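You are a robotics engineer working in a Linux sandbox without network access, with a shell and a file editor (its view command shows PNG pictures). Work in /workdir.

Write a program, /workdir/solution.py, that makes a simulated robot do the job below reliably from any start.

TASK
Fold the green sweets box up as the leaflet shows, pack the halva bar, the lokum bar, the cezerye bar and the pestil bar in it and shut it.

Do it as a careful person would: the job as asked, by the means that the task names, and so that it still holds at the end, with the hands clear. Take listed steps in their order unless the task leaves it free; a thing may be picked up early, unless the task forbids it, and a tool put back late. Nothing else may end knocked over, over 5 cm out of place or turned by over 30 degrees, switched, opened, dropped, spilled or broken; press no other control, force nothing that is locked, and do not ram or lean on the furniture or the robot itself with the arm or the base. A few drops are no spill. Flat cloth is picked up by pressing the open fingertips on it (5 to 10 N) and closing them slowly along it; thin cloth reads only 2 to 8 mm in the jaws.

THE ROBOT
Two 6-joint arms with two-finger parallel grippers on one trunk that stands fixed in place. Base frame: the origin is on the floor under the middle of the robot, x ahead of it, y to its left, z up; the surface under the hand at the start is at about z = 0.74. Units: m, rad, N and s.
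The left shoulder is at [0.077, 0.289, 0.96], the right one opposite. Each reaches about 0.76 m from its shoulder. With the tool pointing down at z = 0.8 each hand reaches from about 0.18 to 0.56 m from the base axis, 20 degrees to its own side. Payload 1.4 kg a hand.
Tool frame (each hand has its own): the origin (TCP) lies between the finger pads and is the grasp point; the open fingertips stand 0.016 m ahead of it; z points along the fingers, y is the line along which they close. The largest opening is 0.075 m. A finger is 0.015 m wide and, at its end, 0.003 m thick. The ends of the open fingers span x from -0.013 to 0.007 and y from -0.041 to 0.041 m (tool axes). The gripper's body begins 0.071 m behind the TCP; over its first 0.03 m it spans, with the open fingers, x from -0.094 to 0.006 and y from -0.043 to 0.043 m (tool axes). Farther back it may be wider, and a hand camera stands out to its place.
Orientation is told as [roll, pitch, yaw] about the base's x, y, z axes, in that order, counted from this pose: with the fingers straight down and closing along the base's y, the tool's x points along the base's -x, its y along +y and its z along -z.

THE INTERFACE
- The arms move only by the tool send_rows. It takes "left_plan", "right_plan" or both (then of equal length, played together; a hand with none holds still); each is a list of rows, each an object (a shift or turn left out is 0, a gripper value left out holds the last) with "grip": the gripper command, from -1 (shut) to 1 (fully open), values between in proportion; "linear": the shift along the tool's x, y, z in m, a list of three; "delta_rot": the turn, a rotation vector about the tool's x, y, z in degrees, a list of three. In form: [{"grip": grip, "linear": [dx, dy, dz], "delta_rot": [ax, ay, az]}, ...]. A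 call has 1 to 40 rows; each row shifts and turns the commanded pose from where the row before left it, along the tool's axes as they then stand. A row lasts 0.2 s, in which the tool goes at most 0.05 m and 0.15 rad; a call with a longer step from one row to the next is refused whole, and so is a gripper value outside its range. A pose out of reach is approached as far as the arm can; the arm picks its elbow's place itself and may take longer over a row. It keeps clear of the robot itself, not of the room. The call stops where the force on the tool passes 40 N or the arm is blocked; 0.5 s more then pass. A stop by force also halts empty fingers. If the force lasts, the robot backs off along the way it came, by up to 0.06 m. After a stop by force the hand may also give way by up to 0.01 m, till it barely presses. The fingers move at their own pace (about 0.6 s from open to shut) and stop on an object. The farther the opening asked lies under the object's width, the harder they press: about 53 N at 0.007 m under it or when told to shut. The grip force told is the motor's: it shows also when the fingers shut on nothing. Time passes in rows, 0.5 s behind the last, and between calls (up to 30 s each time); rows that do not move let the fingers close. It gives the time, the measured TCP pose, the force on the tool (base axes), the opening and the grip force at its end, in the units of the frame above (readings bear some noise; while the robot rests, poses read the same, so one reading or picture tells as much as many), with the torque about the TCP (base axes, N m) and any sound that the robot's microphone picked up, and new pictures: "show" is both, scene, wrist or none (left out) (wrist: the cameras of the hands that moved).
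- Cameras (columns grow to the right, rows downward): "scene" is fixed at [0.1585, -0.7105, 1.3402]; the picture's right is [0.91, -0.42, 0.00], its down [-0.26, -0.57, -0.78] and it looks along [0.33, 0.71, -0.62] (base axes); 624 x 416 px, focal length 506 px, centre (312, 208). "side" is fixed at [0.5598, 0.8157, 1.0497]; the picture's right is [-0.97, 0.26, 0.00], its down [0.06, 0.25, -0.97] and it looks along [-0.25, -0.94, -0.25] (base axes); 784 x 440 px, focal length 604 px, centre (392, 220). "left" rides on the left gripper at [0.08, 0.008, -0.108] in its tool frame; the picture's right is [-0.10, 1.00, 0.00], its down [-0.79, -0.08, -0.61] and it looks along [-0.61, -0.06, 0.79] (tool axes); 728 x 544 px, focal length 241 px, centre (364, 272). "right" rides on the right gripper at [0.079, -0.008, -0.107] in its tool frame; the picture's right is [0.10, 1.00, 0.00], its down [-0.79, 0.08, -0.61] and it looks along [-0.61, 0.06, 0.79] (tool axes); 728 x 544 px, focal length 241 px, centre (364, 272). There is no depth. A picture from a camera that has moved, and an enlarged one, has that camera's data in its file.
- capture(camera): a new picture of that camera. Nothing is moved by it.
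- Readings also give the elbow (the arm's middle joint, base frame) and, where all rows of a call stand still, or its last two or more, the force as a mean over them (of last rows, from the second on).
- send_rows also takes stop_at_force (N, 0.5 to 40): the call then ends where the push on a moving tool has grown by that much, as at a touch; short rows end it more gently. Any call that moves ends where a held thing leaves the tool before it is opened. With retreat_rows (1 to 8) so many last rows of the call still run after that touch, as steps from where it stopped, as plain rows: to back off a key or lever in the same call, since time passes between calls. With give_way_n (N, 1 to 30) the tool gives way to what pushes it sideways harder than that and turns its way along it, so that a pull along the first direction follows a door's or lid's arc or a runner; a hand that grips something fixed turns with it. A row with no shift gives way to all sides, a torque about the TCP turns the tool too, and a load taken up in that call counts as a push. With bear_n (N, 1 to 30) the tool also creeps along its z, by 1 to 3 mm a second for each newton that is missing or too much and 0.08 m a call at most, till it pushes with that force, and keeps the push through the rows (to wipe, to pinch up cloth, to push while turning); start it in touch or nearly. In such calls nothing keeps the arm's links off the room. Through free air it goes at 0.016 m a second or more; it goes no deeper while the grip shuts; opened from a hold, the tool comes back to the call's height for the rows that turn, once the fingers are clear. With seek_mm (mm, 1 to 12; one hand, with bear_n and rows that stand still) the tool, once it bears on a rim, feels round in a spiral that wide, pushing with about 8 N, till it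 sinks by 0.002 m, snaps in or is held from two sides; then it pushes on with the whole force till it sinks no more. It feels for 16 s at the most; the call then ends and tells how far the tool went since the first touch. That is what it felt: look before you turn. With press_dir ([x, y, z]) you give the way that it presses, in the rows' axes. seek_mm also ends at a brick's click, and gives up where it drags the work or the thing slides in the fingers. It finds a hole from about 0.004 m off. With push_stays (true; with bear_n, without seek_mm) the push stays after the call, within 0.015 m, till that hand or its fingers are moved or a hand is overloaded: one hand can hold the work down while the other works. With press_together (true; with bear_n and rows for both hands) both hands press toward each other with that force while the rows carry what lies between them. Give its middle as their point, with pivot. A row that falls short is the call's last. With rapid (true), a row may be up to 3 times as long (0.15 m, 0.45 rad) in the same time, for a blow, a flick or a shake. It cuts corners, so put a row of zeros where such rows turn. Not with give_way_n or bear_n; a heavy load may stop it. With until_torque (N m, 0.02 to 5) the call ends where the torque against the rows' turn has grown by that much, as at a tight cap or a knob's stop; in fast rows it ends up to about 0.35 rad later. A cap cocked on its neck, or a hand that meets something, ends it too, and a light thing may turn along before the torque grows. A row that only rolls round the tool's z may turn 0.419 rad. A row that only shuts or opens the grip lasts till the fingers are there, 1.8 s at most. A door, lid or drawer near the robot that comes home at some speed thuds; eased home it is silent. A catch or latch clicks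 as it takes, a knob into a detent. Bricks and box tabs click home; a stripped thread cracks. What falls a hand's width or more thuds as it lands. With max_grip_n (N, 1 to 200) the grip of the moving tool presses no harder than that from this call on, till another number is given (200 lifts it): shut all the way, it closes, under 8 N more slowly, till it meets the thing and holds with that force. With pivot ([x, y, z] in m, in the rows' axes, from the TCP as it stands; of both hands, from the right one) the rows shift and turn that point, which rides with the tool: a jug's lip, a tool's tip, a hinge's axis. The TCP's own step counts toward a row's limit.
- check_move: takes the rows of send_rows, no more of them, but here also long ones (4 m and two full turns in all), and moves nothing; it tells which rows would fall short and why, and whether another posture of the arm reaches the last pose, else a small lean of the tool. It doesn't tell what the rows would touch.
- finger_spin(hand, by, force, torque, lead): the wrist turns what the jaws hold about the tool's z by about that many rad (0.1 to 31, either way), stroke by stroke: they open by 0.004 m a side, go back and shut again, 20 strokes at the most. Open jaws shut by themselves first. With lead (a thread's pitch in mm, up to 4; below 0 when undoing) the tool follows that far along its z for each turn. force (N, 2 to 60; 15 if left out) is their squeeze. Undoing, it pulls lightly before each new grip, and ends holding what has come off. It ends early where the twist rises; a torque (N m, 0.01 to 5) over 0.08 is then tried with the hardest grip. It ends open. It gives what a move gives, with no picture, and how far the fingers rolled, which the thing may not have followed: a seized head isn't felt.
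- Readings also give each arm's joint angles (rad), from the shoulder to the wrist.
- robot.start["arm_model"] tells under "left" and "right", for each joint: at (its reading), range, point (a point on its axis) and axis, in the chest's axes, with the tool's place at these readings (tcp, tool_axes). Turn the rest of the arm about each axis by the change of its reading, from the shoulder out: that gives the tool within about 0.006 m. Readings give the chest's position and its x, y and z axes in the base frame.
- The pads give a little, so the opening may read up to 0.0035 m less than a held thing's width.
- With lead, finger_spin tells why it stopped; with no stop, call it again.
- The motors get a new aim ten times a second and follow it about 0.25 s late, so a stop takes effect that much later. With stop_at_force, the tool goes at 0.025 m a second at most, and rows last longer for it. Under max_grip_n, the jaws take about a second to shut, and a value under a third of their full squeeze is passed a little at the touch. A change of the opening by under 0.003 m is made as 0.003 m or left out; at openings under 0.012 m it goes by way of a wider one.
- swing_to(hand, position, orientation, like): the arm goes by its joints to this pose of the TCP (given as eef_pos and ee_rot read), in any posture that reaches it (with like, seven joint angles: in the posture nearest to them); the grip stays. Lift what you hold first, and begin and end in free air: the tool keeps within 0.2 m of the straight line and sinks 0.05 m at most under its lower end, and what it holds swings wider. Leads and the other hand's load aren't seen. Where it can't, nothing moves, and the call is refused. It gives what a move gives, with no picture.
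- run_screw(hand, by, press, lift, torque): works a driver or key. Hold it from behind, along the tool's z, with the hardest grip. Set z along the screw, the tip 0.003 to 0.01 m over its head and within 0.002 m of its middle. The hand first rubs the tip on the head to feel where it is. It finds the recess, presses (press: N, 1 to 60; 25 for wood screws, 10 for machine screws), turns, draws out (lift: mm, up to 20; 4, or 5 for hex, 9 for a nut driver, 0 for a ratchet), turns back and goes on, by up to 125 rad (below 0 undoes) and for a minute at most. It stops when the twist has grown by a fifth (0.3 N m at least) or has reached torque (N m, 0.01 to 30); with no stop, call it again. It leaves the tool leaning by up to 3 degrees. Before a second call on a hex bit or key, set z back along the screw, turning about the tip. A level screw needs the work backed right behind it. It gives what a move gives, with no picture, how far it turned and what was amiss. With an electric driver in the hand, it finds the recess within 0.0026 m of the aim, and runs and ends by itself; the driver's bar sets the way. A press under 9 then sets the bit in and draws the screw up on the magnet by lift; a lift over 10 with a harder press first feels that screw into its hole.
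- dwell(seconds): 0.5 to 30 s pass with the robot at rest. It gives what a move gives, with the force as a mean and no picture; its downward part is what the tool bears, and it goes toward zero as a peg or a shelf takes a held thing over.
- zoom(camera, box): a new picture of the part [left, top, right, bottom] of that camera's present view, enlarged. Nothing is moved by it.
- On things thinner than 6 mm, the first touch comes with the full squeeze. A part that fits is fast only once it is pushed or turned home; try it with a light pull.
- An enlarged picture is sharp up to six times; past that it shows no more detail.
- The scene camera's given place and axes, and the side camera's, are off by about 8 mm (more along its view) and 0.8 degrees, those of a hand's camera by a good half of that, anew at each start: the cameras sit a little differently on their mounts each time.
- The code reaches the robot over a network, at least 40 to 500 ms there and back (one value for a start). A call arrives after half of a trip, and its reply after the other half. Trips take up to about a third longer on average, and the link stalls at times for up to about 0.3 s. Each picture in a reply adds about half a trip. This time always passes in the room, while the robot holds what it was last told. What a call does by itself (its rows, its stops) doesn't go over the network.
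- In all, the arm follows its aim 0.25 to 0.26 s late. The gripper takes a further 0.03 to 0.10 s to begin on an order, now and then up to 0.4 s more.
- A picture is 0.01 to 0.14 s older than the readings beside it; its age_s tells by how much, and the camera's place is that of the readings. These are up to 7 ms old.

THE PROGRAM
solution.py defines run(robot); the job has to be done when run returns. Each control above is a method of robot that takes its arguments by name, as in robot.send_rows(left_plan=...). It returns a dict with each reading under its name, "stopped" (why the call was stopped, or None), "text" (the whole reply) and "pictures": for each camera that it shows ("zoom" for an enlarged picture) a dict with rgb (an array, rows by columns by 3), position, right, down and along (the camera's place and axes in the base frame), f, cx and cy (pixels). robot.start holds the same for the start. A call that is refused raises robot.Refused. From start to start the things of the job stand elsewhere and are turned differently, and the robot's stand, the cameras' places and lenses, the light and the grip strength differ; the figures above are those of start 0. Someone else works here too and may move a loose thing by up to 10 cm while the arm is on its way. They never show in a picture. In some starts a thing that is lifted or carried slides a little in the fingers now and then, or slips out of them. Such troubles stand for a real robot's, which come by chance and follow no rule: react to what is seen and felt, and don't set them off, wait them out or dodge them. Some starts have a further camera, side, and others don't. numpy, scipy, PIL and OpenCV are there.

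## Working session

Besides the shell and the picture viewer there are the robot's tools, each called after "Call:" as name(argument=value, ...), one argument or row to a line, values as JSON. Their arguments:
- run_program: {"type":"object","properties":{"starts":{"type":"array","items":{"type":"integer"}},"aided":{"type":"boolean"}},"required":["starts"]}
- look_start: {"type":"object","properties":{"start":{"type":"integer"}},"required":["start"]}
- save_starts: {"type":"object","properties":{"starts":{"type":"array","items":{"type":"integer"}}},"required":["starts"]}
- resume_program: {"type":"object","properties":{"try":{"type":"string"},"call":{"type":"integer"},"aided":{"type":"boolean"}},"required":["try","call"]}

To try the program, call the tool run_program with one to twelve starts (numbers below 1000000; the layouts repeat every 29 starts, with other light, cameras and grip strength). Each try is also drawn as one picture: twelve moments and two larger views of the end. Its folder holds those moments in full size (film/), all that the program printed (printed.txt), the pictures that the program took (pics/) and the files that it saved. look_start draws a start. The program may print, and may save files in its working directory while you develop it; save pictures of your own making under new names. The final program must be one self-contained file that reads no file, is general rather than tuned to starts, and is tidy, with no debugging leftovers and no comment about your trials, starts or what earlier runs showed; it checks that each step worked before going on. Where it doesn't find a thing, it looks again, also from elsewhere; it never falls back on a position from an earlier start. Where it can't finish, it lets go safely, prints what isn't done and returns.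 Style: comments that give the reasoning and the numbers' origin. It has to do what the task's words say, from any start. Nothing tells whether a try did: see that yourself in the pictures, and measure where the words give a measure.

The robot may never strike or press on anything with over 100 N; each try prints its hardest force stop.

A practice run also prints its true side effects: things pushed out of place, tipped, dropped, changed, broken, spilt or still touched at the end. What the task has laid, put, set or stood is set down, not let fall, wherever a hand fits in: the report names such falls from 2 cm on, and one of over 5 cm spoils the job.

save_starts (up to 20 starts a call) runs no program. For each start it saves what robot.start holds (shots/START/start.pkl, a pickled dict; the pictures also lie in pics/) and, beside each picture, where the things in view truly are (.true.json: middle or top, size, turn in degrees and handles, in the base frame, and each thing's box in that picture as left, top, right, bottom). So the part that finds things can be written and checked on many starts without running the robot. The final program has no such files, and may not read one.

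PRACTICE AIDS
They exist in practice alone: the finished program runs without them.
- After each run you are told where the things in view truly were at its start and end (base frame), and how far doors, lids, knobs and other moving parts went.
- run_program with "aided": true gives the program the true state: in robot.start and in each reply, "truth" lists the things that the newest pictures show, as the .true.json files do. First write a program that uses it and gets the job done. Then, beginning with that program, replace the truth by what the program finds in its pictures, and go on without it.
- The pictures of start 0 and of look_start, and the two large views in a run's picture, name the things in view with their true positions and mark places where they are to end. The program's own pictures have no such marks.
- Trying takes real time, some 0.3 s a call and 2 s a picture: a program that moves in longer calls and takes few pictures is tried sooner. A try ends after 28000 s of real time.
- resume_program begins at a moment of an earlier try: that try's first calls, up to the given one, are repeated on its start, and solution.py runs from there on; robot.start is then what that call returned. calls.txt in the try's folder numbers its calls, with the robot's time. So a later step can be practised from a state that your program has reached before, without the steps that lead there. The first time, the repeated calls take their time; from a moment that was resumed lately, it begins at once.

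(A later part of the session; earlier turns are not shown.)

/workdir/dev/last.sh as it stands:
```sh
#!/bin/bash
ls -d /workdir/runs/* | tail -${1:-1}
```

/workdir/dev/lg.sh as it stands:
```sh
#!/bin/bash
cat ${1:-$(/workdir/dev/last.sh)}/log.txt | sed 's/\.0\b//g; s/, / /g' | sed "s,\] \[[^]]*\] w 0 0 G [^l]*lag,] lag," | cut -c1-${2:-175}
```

```bash
cd /workdir; cat dev/job.py dev/dbg.py dev/x.py dev/off.py; cat dev/e49.py
```

```text
# ---------------------------------------------------------------- folding
def perform(W, stroke, spots=(), may_slide=True, **options):
    h, i = get_ready(W, stroke, spots, may_slide)
    W.loosen(0.002, 1)
    look(W, [h]); sync(W)
    steps = stroke.steps(W.box, i)
    go = (lambda keys: trace(W, h, keys, **options)) if TRACE[0] else lambda keys: move(W, h, keys, **options)
    go(steps[:2])
    settle(W, h, steps[1])
    hand, part, done = W.hands[h], [], True
    for key, after in zip(steps[2:-2], steps[3:]):
        part.append(key)
        if key.least or after is steps[-2] or (key.into is None) != (after.into is None):
            done = (go(part) if key.into is None else drive(W, h, part, **options)) and hand.width >= key.least
            part = []
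            if not done:
                note('BAIL', mm(hand.width))
                break
    if not (done and go(steps[-2:])):
        # The hand goes straight up before it opens, or it would shove the box.
        here = hand.key()
        here.opening = here.ask = hand.opening if hand.width < 0.002 else min(hand.width + 0.012, OPEN)
        move(W, h, [here.off(0), here.off(0.012 * UP), here.off(0.03 * UP - 0.02 * here.R[:, 2])])
    return done

def observe(W, guesses):
    for n, (a, sd) in guesses.items():
        W.unsure(n, a, sd)
    W.loosen(0.004, 1.5)
    look(W, [*HANDS, *W.fixed]); sync(W)
    note('  now', ' '.join(f'{k} {v:.1f}' for k, v in W.box.ang.items() if abs(v) > 1))

MIDDLE = [(*xy, 1.5) for xy in ((0, 0), (35, 0), (-35, 0), (0, 30), (0, -30), (60, 20), (-60, 20), (60, -20), (-60, -20))]
def scoop(W, shares, name, edges, out, squeeze=16, rise=42):
    for attempt in itertools.count():
        if W.box.local(W.box.at(*edges[0], 0, name))[2] > 7.5:
            return
        if attempt == 5:
            raise Trouble('would not lift')
        note('SCOOP', name)
        done = perform(W, scoop_stroke(W.box, shares, name, edges, out, rise), max_grip_n=squeeze)
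        observe(W, {n: (keeps(W.box.ang[n] + 36 * share) if done else W.box.ang[n], 6) for n, share in shares.items()})

def bend(W, name, spots, peak, holds, carry=0.0, crush=0.0, kept=None):
    a, kept = W.box.ang[name], kept or keeps(peak)
    note('BEND', name, round(a, 1), peak)
    there, back = [*np.linspace(a, peak, int((peak - a) / 8) + 2), peak, peak], np.linspace(peak, kept - 3, 4)[1:]
    perform(W, push_stroke(W.box, name, spots, *([{name: x} for x in part] for part in (there, back)), carry, crush), holds)
    observe(W, {name: (kept, 10)}); truth_now(W)

def straighten(W, name):
    """A crease keeps some degrees of the way it was last moved, so a side that was pushed outward is pinched upright once more."""
    perform(W, slide_stroke(W.box, np.zeros((1, 3)), name), max_grip_n=10)
    observe(W, {name: (W.box.ang[name] + 4, 4)}); truth_now(W)

def raise_front(W):
    start = np.array([W.box.ang[n] for n in ROLL])
    def state(a):
        give = np.interp(a - start[0], (0, 12, 40, 92), (0, 11, 25, 36))
        return dict(zip(ROLL, (a, start[1] + 0.55 * give, start[2] + 0.45 * give)))
    there = [state(a) for a in (*np.linspace(start[0], 24, 7), *np.linspace(24, 94, 11)[1:], 94)]
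    back = [state(80), state(65), state(50), dict(zip(ROLL, (45, start[1] + 5, start[2])))]
    perform(W, push_stroke(W.box, 'inner', [(x, -134) for x in (0, 20, -20)], there, back, 4.0, touching=ROLL), MIDDLE)
    observe(W, {n: (back[-1][n], 8) for n in ROLL}); truth_now(W)
REAR = [(x, y, 1.5) for y in (40, 55, 20) for x in (0, 35, -35)]
LID = [(x, y, 1.5) for y in (150, 170, 130) for x in (0, 30, -30)]
WINGS = [(x, y, 1.5) for y in (185, 165) for x in (0, 30, -30)]
RIM = [(x, -65, 46.4) for x in (0, 30, -30, 60, -60)]

def seat_stroke(box):
    """The end of the shut fingers, set level across the double wall, presses its top down."""
    x, side, across, yaw = grid((-60, -40, -20, 0, 20, 40, 60), np.arange(-40, 41, 10), (-8, 0, 8, 16), (-30, -15, 0, 15, 30, 150, 165, 180, 195, 210))
    R_all = turns(-across, 0) @ turns(side, 1) @ jaw_axes(90, 0, 0 * side, yaw)
    def keys(box, k):
        R = box.R @ R_all[k]
        key = Key(np.array([box.at(n, -61.5, 47.5) for n in x[k]]) - apply(R, lowest_corner(R) * [0, 1, 1]), R, 0.0, box)
        return [key.off(0.03 * UP), key.off(0.007 * UP)] + [key.plus(-f * UP) for f in (3, 8, 14, 20, 26, 29, 12, 2)] + [key.off(0.006 * UP), key.off(0.03 * UP)]
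    # What counts is how level the fingertip's end lies across the wall; its inner corner may be a little lower.
    slope = np.degrees(np.arctan(R_all[:, 2, 0] / R_all[:, 1, 0]))
    return Stroke(box, keys, 0.003 * np.abs(side) + 0.001 * np.abs(x) + 0.02 * np.abs(slope + 3) + 0.3 * np.abs(np.sin(np.radians(yaw))), ROLL)

def roll(W):
    stroke = roll_stroke(W.box)
    h, i = get_ready(W, stroke, REAR)
    W.loosen(0.002, 1)
    look(W, [h]); sync(W)
    steps, before = stroke.steps(W.box, i), W.clicks
    move(W, h, steps[:2], max_grip_n=25)
    settle(W, h, steps[1])
    n = 2 + sum(key.into is not None for key in steps)
    go = trace if TRACE[0] else move
    drive(W, h, steps[2:n])
    for key in steps[n:]:
        go(W, h, [key], max_grip_n=key.grip or 25)
    note('CLICKS', W.clicks - before)
    observe(W, {n: (a, 8) for n, a in zip(ROLL, (89, 89, 90) if W.clicks > before else (50, 45, 65))}); truth_now(W)

def pack(W, names, slots):
    options = []
    for name in names:
        pick = pick_stroke(W.box, name, W.things[name])
        limit = {h: np.zeros(len(pick.cost)) for h in HANDS}
        for worth, h, i in sum((pick.rate(W, h, W.box, most=400) for h in HANDS), []):
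            limit[h][i] = worth + pick.cost[i]
        for x in slots:
            place = place_stroke(W.box, x)
            place.limit = limit
            # Far slots are filled while there is still a choice of bars for them.
            options.append((min(pair(W, place, W.box, ())[0], 0.6) + W.box.at(x, 0)[0], name, x, place))
    _, name, x, place = max(options, key=lambda o: o[0])
    _, h, i, _ = choose(W, place, ())
    hand, steps = W.hands[h], pick_stroke(W.box, name, W.things[name]).steps(W.box, i)
    note('PACK', name, x, h, i, BAR_SIDE[i])
    let_go(W, other(h))
    park(W, other(h), sweep(W, h, place.steps(W.box, i)))
    travel(W, h, (steps[0].p, steps[0].R), steps[0].opening)
    look(W, [h])
    move(W, h, steps[1:2]); settle(W, h, steps[1])
    move(W, h, steps[2:3]); settle(W, h, steps[2])
    W.play({}, {h: 0.0}, rest=6, max_grip_n=6)
    note('  grip', mm(hand.width), W.last[h + '_grip_force'])
    move(W, h, steps[4:])
    del W.things[name]
    steps = place.steps(W.box, i)
    hand.load = np.c_[GRASP + np.outer(np.array([-0.03, 0, 0.03]) - BAR_ALONG[i], BAR_AXES[i][0]), [0.021] * 3]
    travel(W, h, (steps[0].p, steps[0].R), 0.032)
    hand.load = NO_LOAD
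    look(W, [h])
    note('  grip', mm(hand.width), W.last[h + '_grip_force'])
    steps = place.steps(W.box, i)
    move(W, h, steps[1:3]); settle(W, h, steps[2])
    move(W, h, steps[3:4]); settle(W, h, steps[3])
    move(W, h, [steps[4].plus(-2 * UP)])
    W.play({}, {h: 0.039}, rest=2)
    move(W, h, steps[6:])
    names.remove(name), slots.remove(x)

def shut(W):
    a = W.box.ang['back'] + W.box.ang['lid']
    def state(total):
        back = min(total - np.interp(total, (a, 60), (W.box.ang['lid'], 10)), 90.5)
        return {'back': back, 'lid': total - back, 'flap': W.box.ang['flap'] if total < 150 else 103}
    totals = [*np.linspace(a, 140, int((140 - a) / 8) + 2), 146, 152, 156, 159, 162, 165, 168, 171, 174, 177, 180, 182]
    stroke = push_stroke(W.box, 'lid', [(x, 208) for x in (0, 25, -25)], [state(t) for t in totals], [state(180)])
    h, i = get_ready(W, stroke, RIM)
    g = other(h)
    W.loosen(0.002, 1)
    look(W, [h]); sync(W)
    steps = stroke.steps(W.box, i)
    at = dict(zip(totals, steps[2:]))
    move(W, h, steps[:2]); settle(W, h, steps[1])
    drive(W, h, [at[t] for t in totals if t <= 146])
    W.box = at[146].box
    let_go(W, g)
    x, lean, toward, spin = grid((0, 30, -30), (30, 40, 50), np.arange(-130, -49, 20), np.arange(0, 360, 15))
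    R = W.box.R @ leaning(lean, toward, spin)
    def finger(total, k, off=0.0):
        b = W.box.with_(state(total))
        return Key(np.array([b.at(n, 254, -1.5 - off, 'flap') for n in x[k]]) - R[k] @ TIP, R[k], 0.0, b)
    k = np.arange(len(x))
    score = np.min([ease(W, g, s.p, s.R, 0.0, s.box, touching=('flap',)) for s in (finger(156, k, 26), finger(156, k, 2), finger(165, k, 2))], 0)
    k = np.argmax(score - 0.002 * np.abs(toward + 90) - 0.002 * np.abs(x))[None]
    note('TUCK', score[k], x[k], lean[k], toward[k], spin[k])
    first = finger(156, k, 32).one()
    follow_way(W, g, find_way(W, g, (first.p, first.R), 0.0), 0.0)
    TRACE[0] = 1 if W.robot else 0
    go = trace if W.robot else move
    drive(W, h, [at[152], at[156]])
    inward = W.box.R[:, 1]
    go(W, g, [finger(156, k, off).one().plus(f * inward) for off, f in ((20, 0), (12, 0.5), (6, 1), (2, 1.5))])
    for t in (159, 162, 165):
        drive(W, h, [at[t]])
        go(W, g, [finger(t, k, 2).one().plus(1.5 * inward)])
    drive(W, h, [at[168]]); save(W, 'tucked')
    last = finger(165, k, 2).one()
    go(W, g, [last.off(0.002 * UP - 0.008 * inward), last.off(0.01 * UP - 0.025 * inward), last.off(0.025 * UP - 0.05 * inward)])
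    drive(W, h, [at[t] for t in totals if t > 168]); save(W, 'down')
    go(W, h, [at[182].plus(-f * UP - 0.3 * f * inward) for f in (4, 8, 12, 17, 22, 26, 12, 6, 1)])
    go(W, h, [at[180].off(z * UP) for z in (0.005, 0.012, 0.025, 0.05)])
    TRACE[0] = 0
    truth_now(W)
TRUE={'front wall':'front','wall top':'top','inner wall':'inner','back wall':'back','lid':'lid','lid flap':'flap','left side':'side-','right side':'side+','left front ear':'fear-','right front ear':'fear+','left back ear':'bear-','right back ear':'bear+','left lid wing':'wing-','right lid wing':'wing+'}
def true_box(truth,prev=None):
    T={t['name']:t for t in truth}
    b=T['green sweets box']; ang=dict(prev.ang) if prev else {}
    for n,t in T.items():
        if n[17:] in TRUE: ang[TRUE[n[17:]]]=t['now']
    B=Box([*b['centre'][:2],0.7415],Rz(b['yaw']),ang); B.tilt=b.get('tilt'); B.z=b['centre'][2]
    B.known=[TRUE[n[17:]] for n in T if n[17:] in TRUE]
    return B
def draw(box,view,name=None,extra=None,up=1):
    im=cv2.resize(view.rgb[:,:,::-1].copy(),None,fx=up,fy=up,interpolation=cv2.INTER_CUBIC)
    e=visible_edges(box,view)
    off,w=find_edges(view,e,0.002)
    for uv,ww,o,sc in zip(e['uv'],w,off,e['scale']):
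        cv2.circle(im,tuple(np.round(((uv+0.5)*up-0.5)*16).astype(int).tolist()),16,(0,255,255) if ww>0 and abs(o)<max(1,0.001*sc) else (0,0,255),-1,cv2.LINE_AA,4)
    for P in (extra if extra is not None else []):
        uv=view.project(P)[0]; cv2.circle(im,tuple(np.round(((uv+0.5)*up-0.5)*16).astype(int).tolist()),32,(255,0,255),-1,cv2.LINE_AA,4)
    if name: cv2.imwrite(name,im)
    return im
def loadpic(f):
    import json
    p=json.load(open(f[:-4]+'.json')); p['rgb']=cv2.imread(f)[:,:,::-1].copy(); return p
LOG=open('log.txt','w')
def note(*a):
    print(*a,file=LOG,flush=True)
def mm(v,k=1): return np.round(np.asarray(v)*1000,k).tolist()
np.set_printoptions(suppress=True,linewidth=200)
class Counted:
    def __init__(s,r,n=0): s.r,s.n,s.start,s.Refused=r,n,r.start,r.Refused
    def __getattr__(s,k):
        def f(**kw):
            s.n+=1; return getattr(s.r,k)(**kw)
        return f
def freeze(W):
    d={k:v for k,v in W.__dict__.items() if k not in('robot','hands','fixed','box','last','play')}
    d['box']=(W.box.pos,W.box.R,W.box.ang); d['fixed']={c:(v.pos,v.R,v.f,v.c,v.size) for c,v in W.fixed.items()}
    d['hands']={h:{**H.__dict__,'chain':H.chain.__dict__} for h,H in W.hands.items()}
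    return d
def thaw(d,robot=None):
    def mk(cls,dd):
        o=cls.__new__(cls); o.__dict__.update(dd); return o
    W=mk(World,d); W.robot=robot; W.last=getattr(robot,'start',None); W.box=Box(*d['box'])
    W.fixed={c:mk(View,dict(pos=v[0],R=v[1],f=v[2],c=v[3],size=v[4],_feat=None)) for c,v in d['fixed'].items()}
    W.hands={h:mk(Hand,{**H,'chain':mk(Chain,H['chain'])}) for h,H in d['hands'].items()}
    return W
def save(W,tag):
    pickle.dump((freeze(W),W.robot.n),open(f'state_{tag}.pkl','wb')); note('SAVE',tag,'call',W.robot.n,'t',W.last['t'])
def load(robot,path):
    d,n=pickle.load(open(path,'rb')); return thaw(d,Counted(robot,n))
def known_truth(replies):
    T=None; kn=set()
    for r in replies:
        if 'truth' in r:
            try: T=true_box(r['truth'],T); kn|=set(T.known)
            except KeyError: pass
    if T is not None: T.known=kn
    return T
def look(W,cams,reaches=(0.012,0.006,0.003,0.002,0.0015),tag=None):
    rs=[]; ns=[]
    for c in cams:
        rs.append(W.robot.capture(camera=c)); ns.append((c,W.robot.n))
    T=known_truth(rs)
    pickle.dump((freeze(W),ns,reaches,None if T is None else (T.pos,T.R,{k:T.ang[k] for k in T.known})),open(f'look_{ns[0][1]:04d}.pkl','wb'))
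    views=[W.place_view(c,r['pictures'][c]) for c,r in zip(cams,rs)]
    info=W.update(views,reaches); b=W.box
    if T is None: note('look',ns[0][1],cams,info['all'],mm(b.pos),round(b.yaw,1),{k:round(v) for k,v in b.ang.items() if abs(v)>1.5})
    else: note('look',ns[0][1],*cams,info['all'],'off',mm(b.pos-T.pos,0),round(b.yaw-T.yaw),' '.join(f'{k} {b.ang[k]:.0f}/{T.ang[k]:.0f}' for k in HINGES if k in T.known and abs(b.ang[k]-T.ang[k])>2))
    W.true=None if T is None else {k:T.ang[k] for k in T.known}
    return info
def setup(robot):
    W=World(Counted(robot)); T=true_box(robot.start['truth']); W.box=Box(T.pos,T.R,T.ang)
    for h,H in W.hands.items():
        eye,m=find_eye(H,W.robot.zoom(camera=h,box=[250,200,480,372])['pictures']['zoom'])
        H.eye=(eye,H.eye[1])
    aid_things(W,robot.start['truth'])
    views=[W.place_view(c,p) for c,p in robot.start['pictures'].items()]
    W.update(views,(0.03,0.02,0.012,0.006,0.003,0.002,0.0015))
    return W
def truth_now(W,tag=''):
    rs=[W.robot.capture(camera=c) for c in ('scene','left','right')]; T=known_truth(rs)
    note('TRUE',tag,W.robot.n,' '.join(f'{k} {T.ang[k]:.1f}' for k in HINGES if k in T.known and abs(T.ang[k])>0.5),mm(T.pos[:2],0),round(T.yaw),T.tilt)
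    return T
def sync(W):
    if W.true:
        for k,v in W.true.items():
            if abs(W.box.ang[k]-v)>2: W.unsure(k,v,1.0)
NS=[0]
def trace(W,h,keys,every=1,**options):
    H=W.hands[h]
    for n in range(0,len(keys),every):
        ok=move(W,h,keys[n:n+every],**options); G=W.last[h+'_grip_force']
        r=W.robot.zoom(camera=h,box=[164,120,564,420]); cv2.imwrite(f's_{NS[0]:03d}.png',r['pictures']['zoom']['rgb'][:,:,::-1]); NS[0]+=1
        T=known_truth([r]); p,R=H.true(); pa,Ra=H.true(H.aim)
        tips=[np.round(W.box.local(p+R@(TIP+[0,s*H.width/2,0])),1).tolist() for s in(-1,1)]
        if BRIEF[0]:
            if NS[0]%TRACE[0]==0: note(' s',NS[0]-1,*[t[1:] if BRIEF[0]=='y' else t[::2] for t in np.round(tips).tolist()[:1+(H.width>0.002)]],f'w{H.width*1000:.0f}','lag',np.round((pa+Ra@TIP-p-R@TIP)@W.box.R*1000).tolist(),'P',np.round(H.push[:3]@W.box.R).tolist(),
             '' if T is None else ' '.join(f'{k} {T.ang[k]:.0f}' for k in HINGES if k in T.known and abs(T.ang[k]-W.box.ang[k])>2)+f' {mm((T.pos-W.box.pos)[:2]@W.box.R[:2,:2],0)} {T.tilt}')
        else: note('   s',NS[0]-1,'tips',*tips,'w',mm(H.width),mm(H.opening,0),'G',G,'lag',np.round((pa+Ra@TIP-p-R@TIP)@W.box.R*1000).tolist(),np.round(np.degrees(lg(Ra@R.T))@W.box.R).tolist(),'push',np.round(H.push[:3]@W.box.R).tolist(),'F',np.round(-H.force@W.box.R).tolist(),
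             '' if T is None else ' '.join(f'{k} {T.ang[k]:.0f}' for k in HINGES if k in T.known and abs(T.ang[k]-W.box.ang[k])>1)+f' box {mm((T.pos-W.box.pos)[:2]@W.box.R[:2,:2],0)} {T.tilt}')
        if not ok and not W.slipped: break
    return ok
TRACE=[0]; BRIEF=[0]
def load_look(robot,path,n):
    return thaw(pickle.load(open(path,'rb'))[0],Counted(robot,n))
def run(robot):
    try: run2(robot)
    except Exception:
        import traceback; note(''.join(l for l in traceback.format_exc().splitlines(True) if '^^' not in l)[-500:])
LEAF20=block((0.605,-0.104,0.872),(0.21,0.149,0.004),Rz(-100)@Rx(60))

def aid_things(W,truth):
    pts=[W.box.at(*(1000*p),0,n)[:2] for n in NAMES for p in PANELS[n]['outline']]
    for t in truth:
        if t['name'].endswith(' bar'):
            W.things[t['name'][:-4]]=block(t['centre'],(0.0425,0.016,0.0095),Rz(t['yaw'])); pts.append(t['centre'][:2])
    W.things['leaflet']=LEAF20
    m,R,half=W.things['leaflet']; pts+=[(m+R@[s*half[0],0,0])[:2] for s in(-1,1)]
    W.table=cv2.convexHull(np.array(pts,np.float32))
import os,sys,pickle
os.makedirs('/tmp/off',exist_ok=True); _cwd=os.getcwd(); os.chdir('/tmp/off')
exec(''.join(open('/workdir/dev/'+f).read() for f in('base.py','model.py','kin.py','core.py','plan.py','eye.py','fold.py','job.py','dbg.py','x.py')))
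os.chdir(_cwd)
class Fake:
    def __init__(s,n): s.start=pickle.load(open(f'/workdir/shots/{n}/start.pkl','rb'))
def why(W,h,s,touching=(),mate=None):
    """binding constraints for one key"""
    hand=W.hands[h]; out={}
    depth=np.r_[TIP[2]-hand_balls(s.opening)[:,2],[1]*(3+ARM_BALLS)]; margin=np.clip(0.003+0.1*depth,0,0.012)
    for told in (0,1):
        p,R=hand.told(s.p[None],s.R[None],s.push[None]) if told else (s.p[None],s.R[None])
        q,room,j=hand.chain.ik(p,R); out['room%d'%told]=float(((room+0.02)/0.05 if told else (room-0.03)/0.2)[0]),int(np.argmin(np.minimum(q-hand.chain.lo,hand.chain.hi-q)))
        c,r=arm_balls(p,R,j,s.opening)
        g=np.where(depth>0.02+told,c[...,2]-r-TABLE-CARD,1)[0]/margin; out['table%d'%told]=g.min(),g.argmin()
        for name,b in (TRUNK if told else {**TRUNK,**W.things,**panel_blocks(s.box or W.box)}).items():
            counts=depth>0.045 if name in touching else depth<1 if name==h else True
            g=np.where(counts,block_gap(c,r,b)-(0.003 if told else -0.004*(name in TRUNK)),1)[0]/margin; out[name+str(told)]=g.min(),g.argmin()
    return ' '.join(f'{k}:{v[0]:.2f}#{v[1]}' for k,v in sorted(out.items(),key=lambda kv:kv[1][0])[:2])
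def diag(W,st,n=3):
    keys=st.keys(W.box,np.arange(len(st.cost)))
    for h in HANDS:
        sc=np.array([ease(W,h,s.p,s.R,s.opening,s.box,NOBODY,st.touching,-9,s.push) for s in keys[::2]+keys[-1:]])
        for i in np.argsort(st.cost-sc.min(0))[:n]:
            j=sc[:,i].argmin(); s=(st.steps(W.box,i)[::2]+st.steps(W.box,i)[-1:])[j]
            print(h,i,round(sc[j,i],2),'cost',round(st.cost[i],2),'key',2*j,'z',s.R[:,2].round(2),'x',s.R[:,0].round(2),why(W,h,s,st.touching))

import json,glob
def shot_truth(n): return sum([json.load(open(f))['things'] for f in glob.glob(f'/workdir/shots/{n}/pics/000_*.true.json')],[])

def offline(W,verbose=True):
    """perfect tracking, no pictures; reports how near the commanded poses come"""
    g=globals(); W.stat=dict(calls=0,rows=0,looks=0,arm=9,trunk=9)
    def play(commands,opening=None,rest=2,**options):
        n=0
        for h,w in (opening or {}).items(): W.hands[h].opening=W.hands[h].width=np.atleast_1d(w)[-1]
        for h in opening or {}:
            if options.get('max_grip_n')==16 and W.hands[h].width==0: W.hands[h].width=0.06
        for h,c in commands.items():
            H=W.hands[h]; n=max(n,len(H.rows(c))); H.q=H.aim.copy()
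            P,Q=H.chain.fk(np.array(c)); a,r=arm_balls(P,Q,H.chain.ik(P,Q)[2],H.opening); m=shape_of(W,other(h))
            gap=ball_gap(a,r,m[1],m[2]); tr=min(block_gap(a,r,b).min() for k,b in TRUNK.items() if k!=h)
            if verbose and (gap.min()<0.006 or tr<0.002): print('   NEAR',h,'row',gap.argmin(),'of',len(gap),mm(gap.min()),'trunk',mm(tr))
            W.stat['arm']=min(W.stat['arm'],gap.min()); W.stat['trunk']=min(W.stat['trunk'],tr)
        W.stat['calls']+=1; W.stat['rows']+=n+rest
        W.last={h+'_grip_force':0 for h in HANDS}; W.last['t']=0
        return True
    W.play=play; W.true=None
    def look(W,cams,*a,**k): W.stat['looks']+=len(cams)
    g['look']=look; g['truth_now']=g['save']=lambda *a,**k:None; g['note']=print if verbose else lambda *a:None
    Hand.learn=lambda s,b:None
    return W
def run2(robot):
    W=load(robot,'/workdir/runs/063_start20/state_pressed.pkl') if not isinstance(robot,World) else robot
    BRIEF[0]='y'
    if W is not robot: H=W.hands['left']; H.band=np.array([[-6, -25, -26, -14, -10, -11], [6, 25, 10, 17, 10, 11]]) / 1000; H.cmd=H.command(H.q,H.sense,0)
    observe(W,{'front':(51,3),'top':(45,3),'inner':(65,3),'side+':(84,2),'side-':(83,2),'fear+':(82,2),'fear-':(82,2)})
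    for n in range(1):
        TRACE[0]=1*(W is not robot); roll(W); TRACE[0]=0
        if W is robot: W.box.ang.update(front=90,top=90,inner=90)
        if W.clicks or W is robot: break
    else: return
    save(W,'seated')
    scoop(W,{'flap':1},'flap',[(x,271) for x in (0,30,-30,55,-55)],90)
    bend(W,'flap',[(x,262) for x in (0,30,-30,55,-55)],140,LID,4); save(W,'flap')
    for t,s in SIDES:
        scoop(W,{'wing'+t:1},'wing'+t,[(s*129.1,y) for y in (185,170,200)],90-90*s)
        for n in range(3):
            TRACE[0]=3*(n==0)*(W is not robot)
            if W.box.ang['wing'+t]<86: bend(W,'wing'+t,[(s*120,y) for y in (185,170,200)],160,WINGS,4)
        TRACE[0]=0; save(W,'wing'+t)
    perform(W,lift_stroke(W.box,76),MIDDLE,max_grip_n=6); observe(W,{'back':(20,6),'lid':(2,3)}); truth_now(W); save(W,'lifted')
    shut(W)
```

```bash
cd /workdir; dev/lg.sh runs/078_start20 | tail -70; ls runs/078_start20 runs/078_start20/film
```

```text
look 1103 left (101 146) off [3 -1 3] 0 
SHORT [' reach approached as far as the arm can: row 1 (row 1: the arm would meet the other arm; short by 0.01 m and 0.017 rad)']
look 1125 left right scene side (742 1128) off [3 0 3] 1 top 85/82 inner 95/97
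  now front 90.1 top 82.3 inner 96.7 back 13.7 lid 9.6 flap 76.1 side+ 89.6 fear+ 90.7 bear+ 81 wing+ 93.9 side- 88.8 fear- 88.8 bear- 75.2 wing- 90.5
TRUE  1131 front 89.4 top 82.3 inner 96.7 back 14.4 lid 9.2 flap 78 side+ 88.7 fear+ 89.7 bear+ 81.1 wing- 89.8 [360 -78] -9 0
SAVE lifted call 1131 t 1256
READY left 126 0.06
RESYNC left [-5 21.4 -3.3]
look 1137 right (147 208) off [3 1 3] 1 
look 1140 left (59 100) off [3 3 2] -1 
TUCK [1.07808706] [0] [40] [-90] [180]
 s 92 [-23 102] w1 lag [-0 5 -9] P [0 0 0]  [-1 -12] 0
 s 93 [-17 96] w1 lag [1 -1 -3] P [-0 1 -2] lid 58 [-1 -12] 0
 s 94 [-20 89] w1 lag [3 0 -2] P [0 1 -2] lid 62 bear+ 90 [-1 -12] 0
 s 95 [-74 78] w0 lag [-1 3 2] P [0 0 0] lid 63 flap 84 bear+ 90 [-1 -12] 0
 s 96 [-64 78] w0 lag [-2 1 0] P [0 0 0] lid 65 flap 93 bear+ 90 [-1 -7] 0
 s 97 [-56 78] w0 lag [-3 -1 -1] P [0 1 0] lid 67 flap 93 bear+ 90 [-3 -0] 0
 s 98 [-51 78] w0 lag [-2 -2 -1] P [0 1 0] lid 69 flap 93 bear+ 90 [-1 5] 0
 s 99 [-26 89] w1 lag [4 3 -6] P [0 0 0] lid 70 flap 91 [-1 5] 0
 s 100 [-23 87] w1 lag [1 -1 -4] P [1 0 -1] lid 71 flap 85 [-2 7] 0
 s 101 [-23 86] w1 lag [1 -0 -4] P [1 1 -2] lid 71 flap 84 [-1 7] 0
 s 102 [-22 84] w1 lag [1 -1 -2] P [1 1 -3] lid 72 flap 80 [-1 8] 0
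 s 103 [-51 73] w0 lag [-4 -3 -2] P [0 1 0] lid 73 flap 80 [-1 9] 0
 s 104 [-29 84] w1 lag [3 5 -7] P [0 0 0] lid 73 flap 80 [-1 9] 0
 s 105 [-27 84] w1 lag [-0 2 -7] P [0 1 -1] lid 73 flap 80 [-1 10] 0
 s 106 [-25 82] w1 lag [0 0 -4] P [0 1 -3] lid 74 flap 78 [-1 10] 0
 s 107 [-25 79] w1 lag [0 -0 -2] P [0 1 -4] lid 75 [-1 10] 0
 s 108 [-51 67] w0 lag [-4 -4 -3] P [0 1 0] back 88 lid 76 [-1 10] 0
 s 109 [-32 84] w1 lag [4 7 -11] P [0 0 0] back 88 lid 76 [-1 10] 0
 s 110 [-26 80] w1 lag [-1 -1 -7] P [1 1 -2] back 88 lid 77 [-1 10] 0
 s 111 [-26 79] w1 lag [-0 -1 -6] P [0 1 -4] back 88 lid 77 [-1 10] 0
 s 112 [-25 78] w1 lag [-0 -2 -5] P [0 1 -5] back 86 lid 79 flap 72 [-1 10] 0
 s 113 [-25 70] w1 lag [-1 -2 2] P [0 1 -6] back 86 lid 83 flap 60 bear+ 89 [-1 10] 0
 s 114 [-53 58] w0 lag [-1 -3 -1] P [0 1 0] back 86 lid 83 flap 60 bear+ 89 [-1 10] 0
 s 115 [-32 77] w1 lag [0 5 -9] P [0 0 0] back 86 lid 82 flap 63 [-1 10] 0
 s 116 [-29 74] w1 lag [-0 0 -5] P [-0 1 -2] back 86 lid 82 flap 63 [-1 10] 0
 s 117 [-28 73] w1 lag [0 -0 -5] P [-0 1 -3] back 86 lid 82 flap 63 [-1 10] 0
 s 118 [-27 72] w1 lag [0 -0 -4] P [-0 1 -4] back 86 lid 83 flap 62 [-1 10] 0
 s 119 [-27 69] w1 lag [1 -1 -2] P [-0 1 -5] back 86 lid 84 flap 58 [-1 10] 0
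SAVE tucked call 1221 t 1349.8
 s 120 [-65 60] w0 lag [1 -0 -1] P [0 0 0] back 86 lid 84 flap 58 bear+ 89 [-1 10] 0
 s 121 [-83 66] w0 lag [1 1 1] P [0 0 0] back 86 lid 84 flap 58 bear+ 89 [-1 10] 0
 s 122 [-107 84] w0 lag [-1 0 -1] P [0 0 0] back 86 lid 84 flap 57 bear+ 89 [-1 10] 0
 s 123 [-29 69] w1 lag [2 1 -7] P [0 0 0] back 87 lid 84 flap 58 [-1 10] 0
 s 124 [-28 69] w1 lag [0 -1 -6] P [0 0 -1] back 87 lid 83 flap 58 [-1 10] 0
 s 125 [-29 67] w1 lag [1 0 -4] P [1 -0 -2] lid 83 flap 57 [-1 10] 0
 s 126 [-30 66] w1 lag [1 1 -3] P [1 -0 -3] lid 83 flap 56 [-1 10] 0
 s 127 [-31 62] w1 lag [-0 1 -4] P [1 0 -4] lid 83 flap 48 [-0 10] 0
 s 128 [-31 61] w1 lag [-0 1 -4] P [1 0 -5] lid 84 flap 48 [-0 10] 0
 s 129 [-30 58] w1 lag [-0 1 -6] P [1 1 -5] lid 85 flap 38 [-0 10] 0
 s 130 [-30 58] w1 lag [-1 -0 -5] P [1 1 -7] lid 85 flap 36 bear+ 90 [-0 10] 0
 s 131 [-30 57] w1 lag [-0 0 -5] P [1 1 -8] lid 85 flap 35 bear+ 90 [-0 10] 0
 s 132 [-30 57] w1 lag [-0 0 -4] P [0 1 -8] lid 86 flap 33 bear+ 90 [-0 10] 0
 s 133 [-30 53] w1 lag [-0 0 -5] P [0 1 -9] lid 87 flap 13 bear+ 90 [-0 10] 0
 s 134 [-31 53] w1 lag [1 1 -8] P [0 1 -9] lid 88 flap 10 bear+ 90 [-0 10] 0
SAVE down call 1253 t 1369.6
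 s 135 [-33 54] w1 lag [1 3 -9] P [-0 -1 -4] lid 88 flap 10 bear+ 90 [-0 10] 0
 s 136 [-34 54] w1 lag [2 3 -9] P [-0 -2 -8] lid 87 flap 10 bear+ 90 [-0 10] 0
 s 137 [-34 52] w1 lag [2 4 -8] P [-0 -4 -12] lid 87 flap 9 bear+ 90 [-0 10] 0
 s 138 [-34 51] w1 lag [3 4 -7] P [-0 -5 -17] lid 88 flap -2 bear+ 90 [-0 10] 0
 s 139 [-35 46] w1 lag [3 4 -2] P [-0 -7 -22] lid 91 flap -58 bear+ 90 [-0 10] 0
 s 140 [-35 39] w0 lag [4 5 5] P [-0 -8 -26] lid 94 flap -82 bear+ 90 [-0 9] 0
 s 141 [-34 41] w0 lag [2 4 3] P [-0 -4 -12] lid 94 flap -82 bear+ 90 [-0 9] 0
 s 142 [-34 43] w0 lag [2 3 1] P [-0 -2 -6] lid 94 flap -81 bear+ 90 [-0 9] 0
 s 143 [-33 44] w0 lag [1 3 1] P [-0 -0 -1] lid 95 flap -77 bear+ 89 [1 8] 0
 s 144 [-32 47] w0 lag [1 2 6] P [0 0 0] back 87 lid 95 flap -62 bear+ 89 [0 8] 0
 s 145 [-34 56] w0 lag [1 4 2] P [0 0 0] back 87 lid 90 flap -21 bear+ 89 [0 8] 0
 s 146 [-32 76] w0 lag [3 2 -3] P [0 0 0] back 86 lid 81 flap -21 [0 8] 0
 s 147 [-31 102] w0 lag [2 1 -4] P [0 0 0] back 84 lid 71 flap -21 [0 6] 0
TRUE  1284 front 89.4 top 82.7 inner 96.3 back 84 lid 70.7 flap -20.9 side+ 89.8 bear+ 89.1 wing+ 93.6 fear- 89.6 wing- 89.8 [364 -68] -12 0
runs/078_start20:
calls.txt
film
film.png
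log.txt
look_0622.pkl
look_0629.pkl
look_0632.pkl
look_0727.pkl
look_0738.pkl
look_0747.pkl
look_0752.pkl
look_0759.pkl
look_0767.pkl
look_0770.pkl
look_0804.pkl
look_0816.pkl
look_0823.pkl
look_0830.pkl
look_0844.pkl
look_0849.pkl
look_0857.pkl
look_0865.pkl
look_0868.pkl
look_0909.pkl
look_0917.pkl
look_0942.pkl
look_0954.pkl
look_0963.pkl
look_0968.pkl
look_0976.pkl
look_0983.pkl
look_0986.pkl
look_1054.pkl
look_1062.pkl
look_1088.pkl
look_1100.pkl
look_1103.pkl
look_1125.pkl
look_1137.pkl
look_1140.pkl
pics
printed.txt
s_000.png
s_001.png
s_002.png
s_003.png
s_004.png
s_005.png
s_006.png
s_007.png
s_008.png
s_009.png
s_010.png
s_011.png
s_012.png
s_013.png
s_014.png
s_015.png
s_016.png
s_017.png
s_018.png
s_019.png
s_020.png
s_021.png
s_022.png
s_023.png
s_024.png
s_025.png
s_026.png
s_027.png
s_028.png
s_029.png
s_030.png
s_031.png
s_032.png
s_033.png
s_034.png
s_035.png
s_036.png
s_037.png
s_038.png
s_039.png
s_040.png
s_041.png
s_042.png
s_043.png
s_044.png
s_045.png
s_046.png
s_047.png
s_048.png
s_049.png
s_050.png
s_051.png
s_052.png
s_053.png
s_054.png
s_055.png
s_056.png
s_057.png
s_058.png
s_059.png
s_060.png
s_061.png
s_062.png
s_063.png
s_064.png
s_065.png
s_066.png
s_067.png
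s_068.png
s_069.png
s_070.png
s_071.png
s_072.png
s_073.png
s_074.png
s_075.png
s_076.png
s_077.png
s_078.png
s_079.png
s_080.png
s_081.png
s_082.png
s_083.png
s_084.png
s_085.png
s_086.png
s_087.png
s_088.png
s_089.png
s_090.png
s_091.png
s_092.png
s_093.png
s_094.png
s_095.png
s_096.png
s_097.png
s_098.png
s_099.png
s_100.png
s_101.png
s_102.png
s_103.png
s_104.png
s_105.png
s_106.png
s_107.png
s_108.png
s_109.png
s_110.png
s_111.png
s_112.png
s_113.png
s_114.png
s_115.png
s_116.png
s_117.png
s_118.png
s_119.png
s_120.png
s_121.png
s_122.png
s_123.png
s_124.png
s_125.png
s_126.png
s_127.png
s_128.png
s_129.png
s_130.png
s_131.png
s_132.png
s_133.png
s_134.png
s_135.png
s_136.png
s_137.png
s_138.png
s_139.png
s_140.png
s_141.png
s_142.png
s_143.png
s_144.png
s_145.png
s_146.png
s_147.png
solution.py
state_down.pkl
state_flap.pkl
state_lifted.pkl
state_seated.pkl
state_tucked.pkl
state_wing+.pkl
state_wing-.pkl

runs/078_start20/film:
00_739s.png
01_813s.png
02_836s.png
03_912s.png
04_939s.png
05_1037s.png
06_1071s.png
07_1114s.png
08_1177s.png
09_1211s.png
10_1257s.png
11_1387s.png
```

```bash
cd /workdir; ls runs | tail -20; for r in 071 072 073; do echo == $r; dev/lg.sh runs/${r}_start20 | tail -42; done
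```

```text
059_start20
060_start20
061_start20
062_start20
063_start20
064_start20
065_start20
066_start20
067_start20
068_start20
069_start20
070_start20
071_start20
072_start20
073_start20
074_start20
075_start20
076_start20
077_start20
078_start20
== 071
READY left 25 1.13
look 1094 left (127 168) off [3 -0 2] -1 
look 1112 left right scene side (831 1262) off [3 -0 2] 0 flap 93/89
  now front 89.3 top 89.6 inner 90.7 back 13.6 flap 88.8 side+ 89.7 fear+ 89.6 bear+ 80.8 wing+ 92.1 side- 89 fear- 88.9 bear- 80.5 wing- 89.1
TRUE 62 1118 front 89.3 top 87.9 back 15.1 flap 88.8 bear+ 80.4 wing+ 92.1 side- 89 bear- 80 wing- 90.1 [368 -73] -9 0
SAVE unbent call 1118 t 1346.9
READY left 1439 -0.74
look 1121 right (124 150) off [3 -0 2] 0 
look 1124 left (176 224) off [2 0 2] 0 
look 1157 left right scene side (413 704) off [4 -1 2] 0 
  now front 89.3 top 89.6 inner 90.8 back 47.9 lid 23.8 flap 88.3 side+ 89.7 fear+ 89.5 bear+ 80.8 wing+ 92 side- 89 fear- 88.9 bear- 80.5 wing- 89.1
TRUE  1163 front 90.6 top 87.8 inner 91.2 lid 23.5 flap 88.8 side+ 89.1 wing+ 92.1 side- 89.1 fear- 90.7 wing- 90.1 [371 -70] -8 0
SAVE creased call 1163 t 1405.3
== 072
READY left 1745 0.96
look 1165 left (112 156) off [4 -1 2] 0 
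[-0.29366406 -0.54047201 -0.78844874] [-0.26806632 -0.3592781  -0.89390139] 0.08122122315785063
 s 0 [37 88] w0 lag [1 -2 -4] P [0 0 0] back 90 lid 40 [-4 1] 0
 s 1 [36 86] w0 lag [-0 -1 -3] P [0 -0 -1] back 90 lid 41 bear+ 90 [-4 1] 0
 s 2 [33 83] w0 lag [-1 -1 -4] P [-0 -0 -2] back 90 lid 46 bear+ 90 [-4 1] 0
 s 3 [29 79] w0 lag [-0 0 -3] P [-0 -1 -2] back 90 lid 51 bear+ 90 [-4 1] 0
 s 4 [27 75] w0 lag [-0 0 -2] P [-0 -1 -3] back 91 lid 56 bear+ 90 [-4 1] 0
 s 5 [25 73] w0 lag [-0 0 -3] P [-0 -1 -3] back 90 lid 60 bear+ 90 [-4 1] 0
 s 6 [23 68] w0 lag [-0 1 -1] P [-0 -1 -4] back 90 lid 67 bear+ 90 [-4 1] 0
 s 7 [23 67] w0 lag [0 -1 -5] P [-0 -0 -4] back 90 lid 67 bear+ 90 [-4 1] 0
 s 8 [22 67] w0 lag [-0 -0 -5] P [-0 -0 -5] back 90 lid 67 bear+ 90 [-4 1] 0
 s 9 [22 67] w0 lag [-1 0 -4] P [-1 -0 -6] back 91 lid 67 bear+ 90 [-4 1] 0
 s 10 [22 67] w0 lag [-1 -0 -4] P [-1 -0 -7] back 91 lid 67 bear+ 90 [-4 1] 0
 s 11 [22 66] w0 lag [-1 -0 -4] P [-1 -0 -8] back 91 lid 67 bear+ 90 [-4 1] 0
 s 12 [22 66] w0 lag [-1 -3 -7] P [-1 -0 -8] back 91 lid 67 bear+ 90 [-4 1] 0
 s 13 [21 66] w0 lag [-0 -6 -10] P [-1 -1 -9] back 91 lid 67 bear+ 90 [-4 1] 0
 s 14 [21 66] w0 lag [1 -10 -13] P [-1 -2 -9] back 91 lid 67 bear+ 90 [-4 1] 0
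 s 15 [20 65] w0 lag [1 -13 -17] P [-1 -3 -9] back 91 lid 67 bear+ 90 [-4 1] 0
SAVE down call 1211 t 1448.3
 s 16 [20 67] w0 lag [-1 -12 -18] P [0 0 -2] back 91 lid 67 bear+ 90 [-4 1] 0
 s 17 [20 67] w0 lag [-1 -12 -18] P [-0 -2 -3] back 91 lid 67 bear+ 90 [-4 1] 0
 s 18 [20 67] w0 lag [-1 -12 -18] P [-0 -3 -5] back 91 lid 67 bear+ 90 [-4 1] 0
 s 19 [20 66] w0 lag [-1 -12 -17] P [-0 -4 -7] back 91 lid 67 bear+ 90 [-4 1] 0
 s 20 [20 66] w0 lag [-0 -12 -17] P [-0 -5 -10] back 91 lid 67 bear+ 90 [-4 1] 0
 s 21 [20 65] w0 lag [-1 -12 -16] P [-0 -5 -14] back 91 lid 67 bear+ 90 [-4 1] 0
 s 22 [20 66] w0 lag [-1 -12 -18] P [-0 -2 -6] back 91 lid 67 bear+ 90 [-4 1] 0
 s 23 [20 68] w0 lag [-1 -12 -19] P [0 0 -1] back 91 lid 67 bear+ 90 [-4 0] 0
 s 24 [20 69] w0 lag [-2 -12 -17] P [0 0 0] back 91 lid 67 bear+ 90 [-4 0] 0
 s 25 [20 68] w0 lag [-1 -12 -9] P [0 0 0] back 91 lid 67 bear+ 90 [-4 0] 0
 s 26 [15 72] w0 lag [1 -7 -5] P [0 0 0] back 91 lid 66 bear+ 90 [-4 0] 0
 s 27 [8 90] w0 lag [3 -1 -1] P [0 0 0] back 90 lid 56 [-4 1] 0
TRUE  1238 front 90.6 top 87.8 inner 91.2 back 90 lid 55.8 flap 89.1 fear+ 90.3 bear+ 89.6 wing+ 92.1 fear- 90.3 wing- 90.1 [371 -69] -8 0
== 073
1.1398939962911938 35 -90 300
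 s 3 [24 75] w0 lag [0 -1 -4] P [0 0 0] bear+ 90 [-4 1] 0
 s 4 [23 75] w0 lag [0 -0 -4] P [0 -0 -1] bear+ 90 [-4 1] 0
 s 5 [22 74] w0 lag [0 0 -2] P [0 -0 -2] bear+ 90 [-4 1] 0
 s 6 [21 71] w0 lag [0 -0 -3] P [0 -0 -2] lid 64 bear+ 90 bear- 90 [-4 1] 0
 s 7 [20 66] w0 lag [-0 0 -1] P [0 -0 -3] lid 71 bear+ 90 bear- 90 [-4 1] 0
 s 8 [-62 64] w0 lag [-4 -4 -2] P [0 1 0] lid 71 flap 96 bear+ 90 bear- 90 [-4 1] 0
 s 9 [-59 62] w0 lag [-1 -1 -0] P [0 1 0] lid 71 flap 107 bear+ 90 bear- 90 [-4 1] 0
 s 10 [-58 60] w0 lag [-1 2 2] P [0 1 0] lid 74 flap 107 bear+ 90 bear- 90 [-4 1] 0
 s 11 [-57 60] w0 lag [-1 4 2] P [0 1 0] back 87 lid 76 flap 107 bear+ 89 bear- 89 [-4 1] 0
 s 12 [20 66] w0 lag [0 -2 -3] P [0 0 0] back 87 lid 76 flap 106 bear+ 89 bear- 89 [-4 1] 0
 s 13 [20 66] w0 lag [0 -1 -3] P [0 -0 -1] back 87 lid 76 flap 106 bear+ 89 bear- 89 [-4 1] 0
 s 14 [20 66] w0 lag [0 -2 -5] P [0 -1 -1] back 87 lid 76 flap 106 bear+ 89 bear- 89 [-4 1] 0
 s 15 [20 63] w0 lag [1 -2 -2] P [0 -1 -2] back 86 lid 80 flap 107 bear+ 89 bear- 89 [-4 1] 0
 s 16 [19 62] w0 lag [1 -2 -5] P [0 -1 -3] back 87 lid 81 flap 107 bear+ 89 bear- 89 [-4 1] 0
 s 17 [19 62] w0 lag [1 -2 -4] P [0 -2 -4] back 87 lid 81 flap 107 bear+ 89 bear- 89 [-4 1] 0
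 s 18 [18 61] w0 lag [1 -1 -3] P [1 -2 -5] back 87 lid 82 flap 107 bear+ 89 bear- 89 [-4 1] 0
 s 19 [18 60] w0 lag [1 -2 -4] P [1 -3 -5] back 87 lid 83 flap 108 bear+ 89 bear- 89 [-4 1] 0
 s 20 [18 59] w0 lag [0 -1 -4] P [1 -3 -6] back 87 lid 83 flap 108 bear+ 89 bear- 89 [-4 1] 0
 s 21 [17 59] w0 lag [1 -1 -3] P [1 -3 -7] back 88 lid 83 flap 108 bear+ 89 bear- 89 [-4 1] 0
SAVE tucked call 1259 t 1482.8
 s 22 [-58 61] w0 lag [-2 1 2] P [0 0 0] lid 92 flap 101 bear+ 90 bear- 90 [-4 0] 0
 s 23 [-76 67] w0 lag [-1 1 1] P [0 0 0] lid 93 flap 101 bear+ 90 bear- 90 [-4 0] 0
 s 24 [-92 78] w0 lag [3 3 2] P [0 0 0] lid 93 flap 101 bear+ 90 bear- 90 [-4 0] 0
 s 25 [14 56] w0 lag [-1 1 -5] P [0 0 0] lid 86 flap 101 bear+ 90 bear- 90 [-4 0] 0
 s 26 [14 55] w0 lag [-1 2 -4] P [-0 0 -1] lid 86 flap 101 bear+ 90 bear- 90 [-4 0] 0
 s 27 [15 52] w0 lag [-1 0 -1] P [-0 1 -2] lid 91 flap 101 bear+ 90 bear- 90 [-4 0] 0
 s 28 [15 50] w0 lag [-0 0 -2] P [-0 1 -2] lid 93 flap 101 bear+ 90 bear- 90 [-4 0] 0
 s 29 [16 50] w0 lag [-0 -0 -3] P [-0 1 -2] lid 94 flap 101 bear+ 90 bear- 90 [-4 0] 0
 s 30 [15 50] w0 lag [-0 0 -4] P [-0 1 -3] lid 94 flap 101 bear+ 90 bear- 90 [-4 0] 0
 s 31 [16 49] w0 lag [-0 -0 -4] P [-0 1 -4] lid 94 flap 101 bear+ 90 bear- 90 [-4 0] 0
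 s 32 [15 49] w0 lag [0 0 -4] P [-1 1 -4] lid 94 flap 101 bear+ 90 bear- 90 [-4 0] 0
 s 33 [15 48] w0 lag [1 0 -3] P [-0 1 -5] lid 94 flap 101 bear+ 90 bear- 90 [-4 0] 0
 s 34 [14 49] w0 lag [1 2 -4] P [-0 -2 -5] lid 94 flap 101 bear+ 90 bear- 90 [-4 0] 0
 s 35 [13 48] w0 lag [1 3 -3] P [-0 -4 -9] lid 93 flap 102 bear+ 92 bear- 92 [-4 0] 0
 s 36 [13 47] w0 lag [0 2 -2] P [-0 -5 -14] lid 93 flap 102 bear+ 92 bear- 92 [-4 0] 0
 s 37 [13 48] w0 lag [-0 2 -3] P [-0 -2 -6] lid 93 flap 102 bear+ 92 bear- 92 [-4 0] 0
 s 38 [13 49] w0 lag [-0 2 -5] P [0 0 -1] lid 93 flap 102 bear+ 92 bear- 92 [-4 0] 0
 s 39 [14 54] w0 lag [-1 2 -5] P [0 0 0] lid 89 flap 101 bear+ 90 bear- 90 [-4 0] 0
 s 40 [15 60] w0 lag [-0 0 -4] P [0 0 0] lid 82 flap 101 bear+ 90 bear- 90 [-4 0] 0
 s 41 [16 71] w0 lag [-0 -1 -1] P [0 0 0] back 85 lid 74 flap 101 bear+ 89 [-4 0] 0
TRUE  1302 front 89.3 top 87.8 inner 91.3 back 84.7 lid 73.8 flap 100.6 side+ 89.6 bear+ 89.2 wing+ 92.1 side- 89.6 fear- 89.6 bear- 89.2 wing- 90.1 [371 -70] -8 0
```

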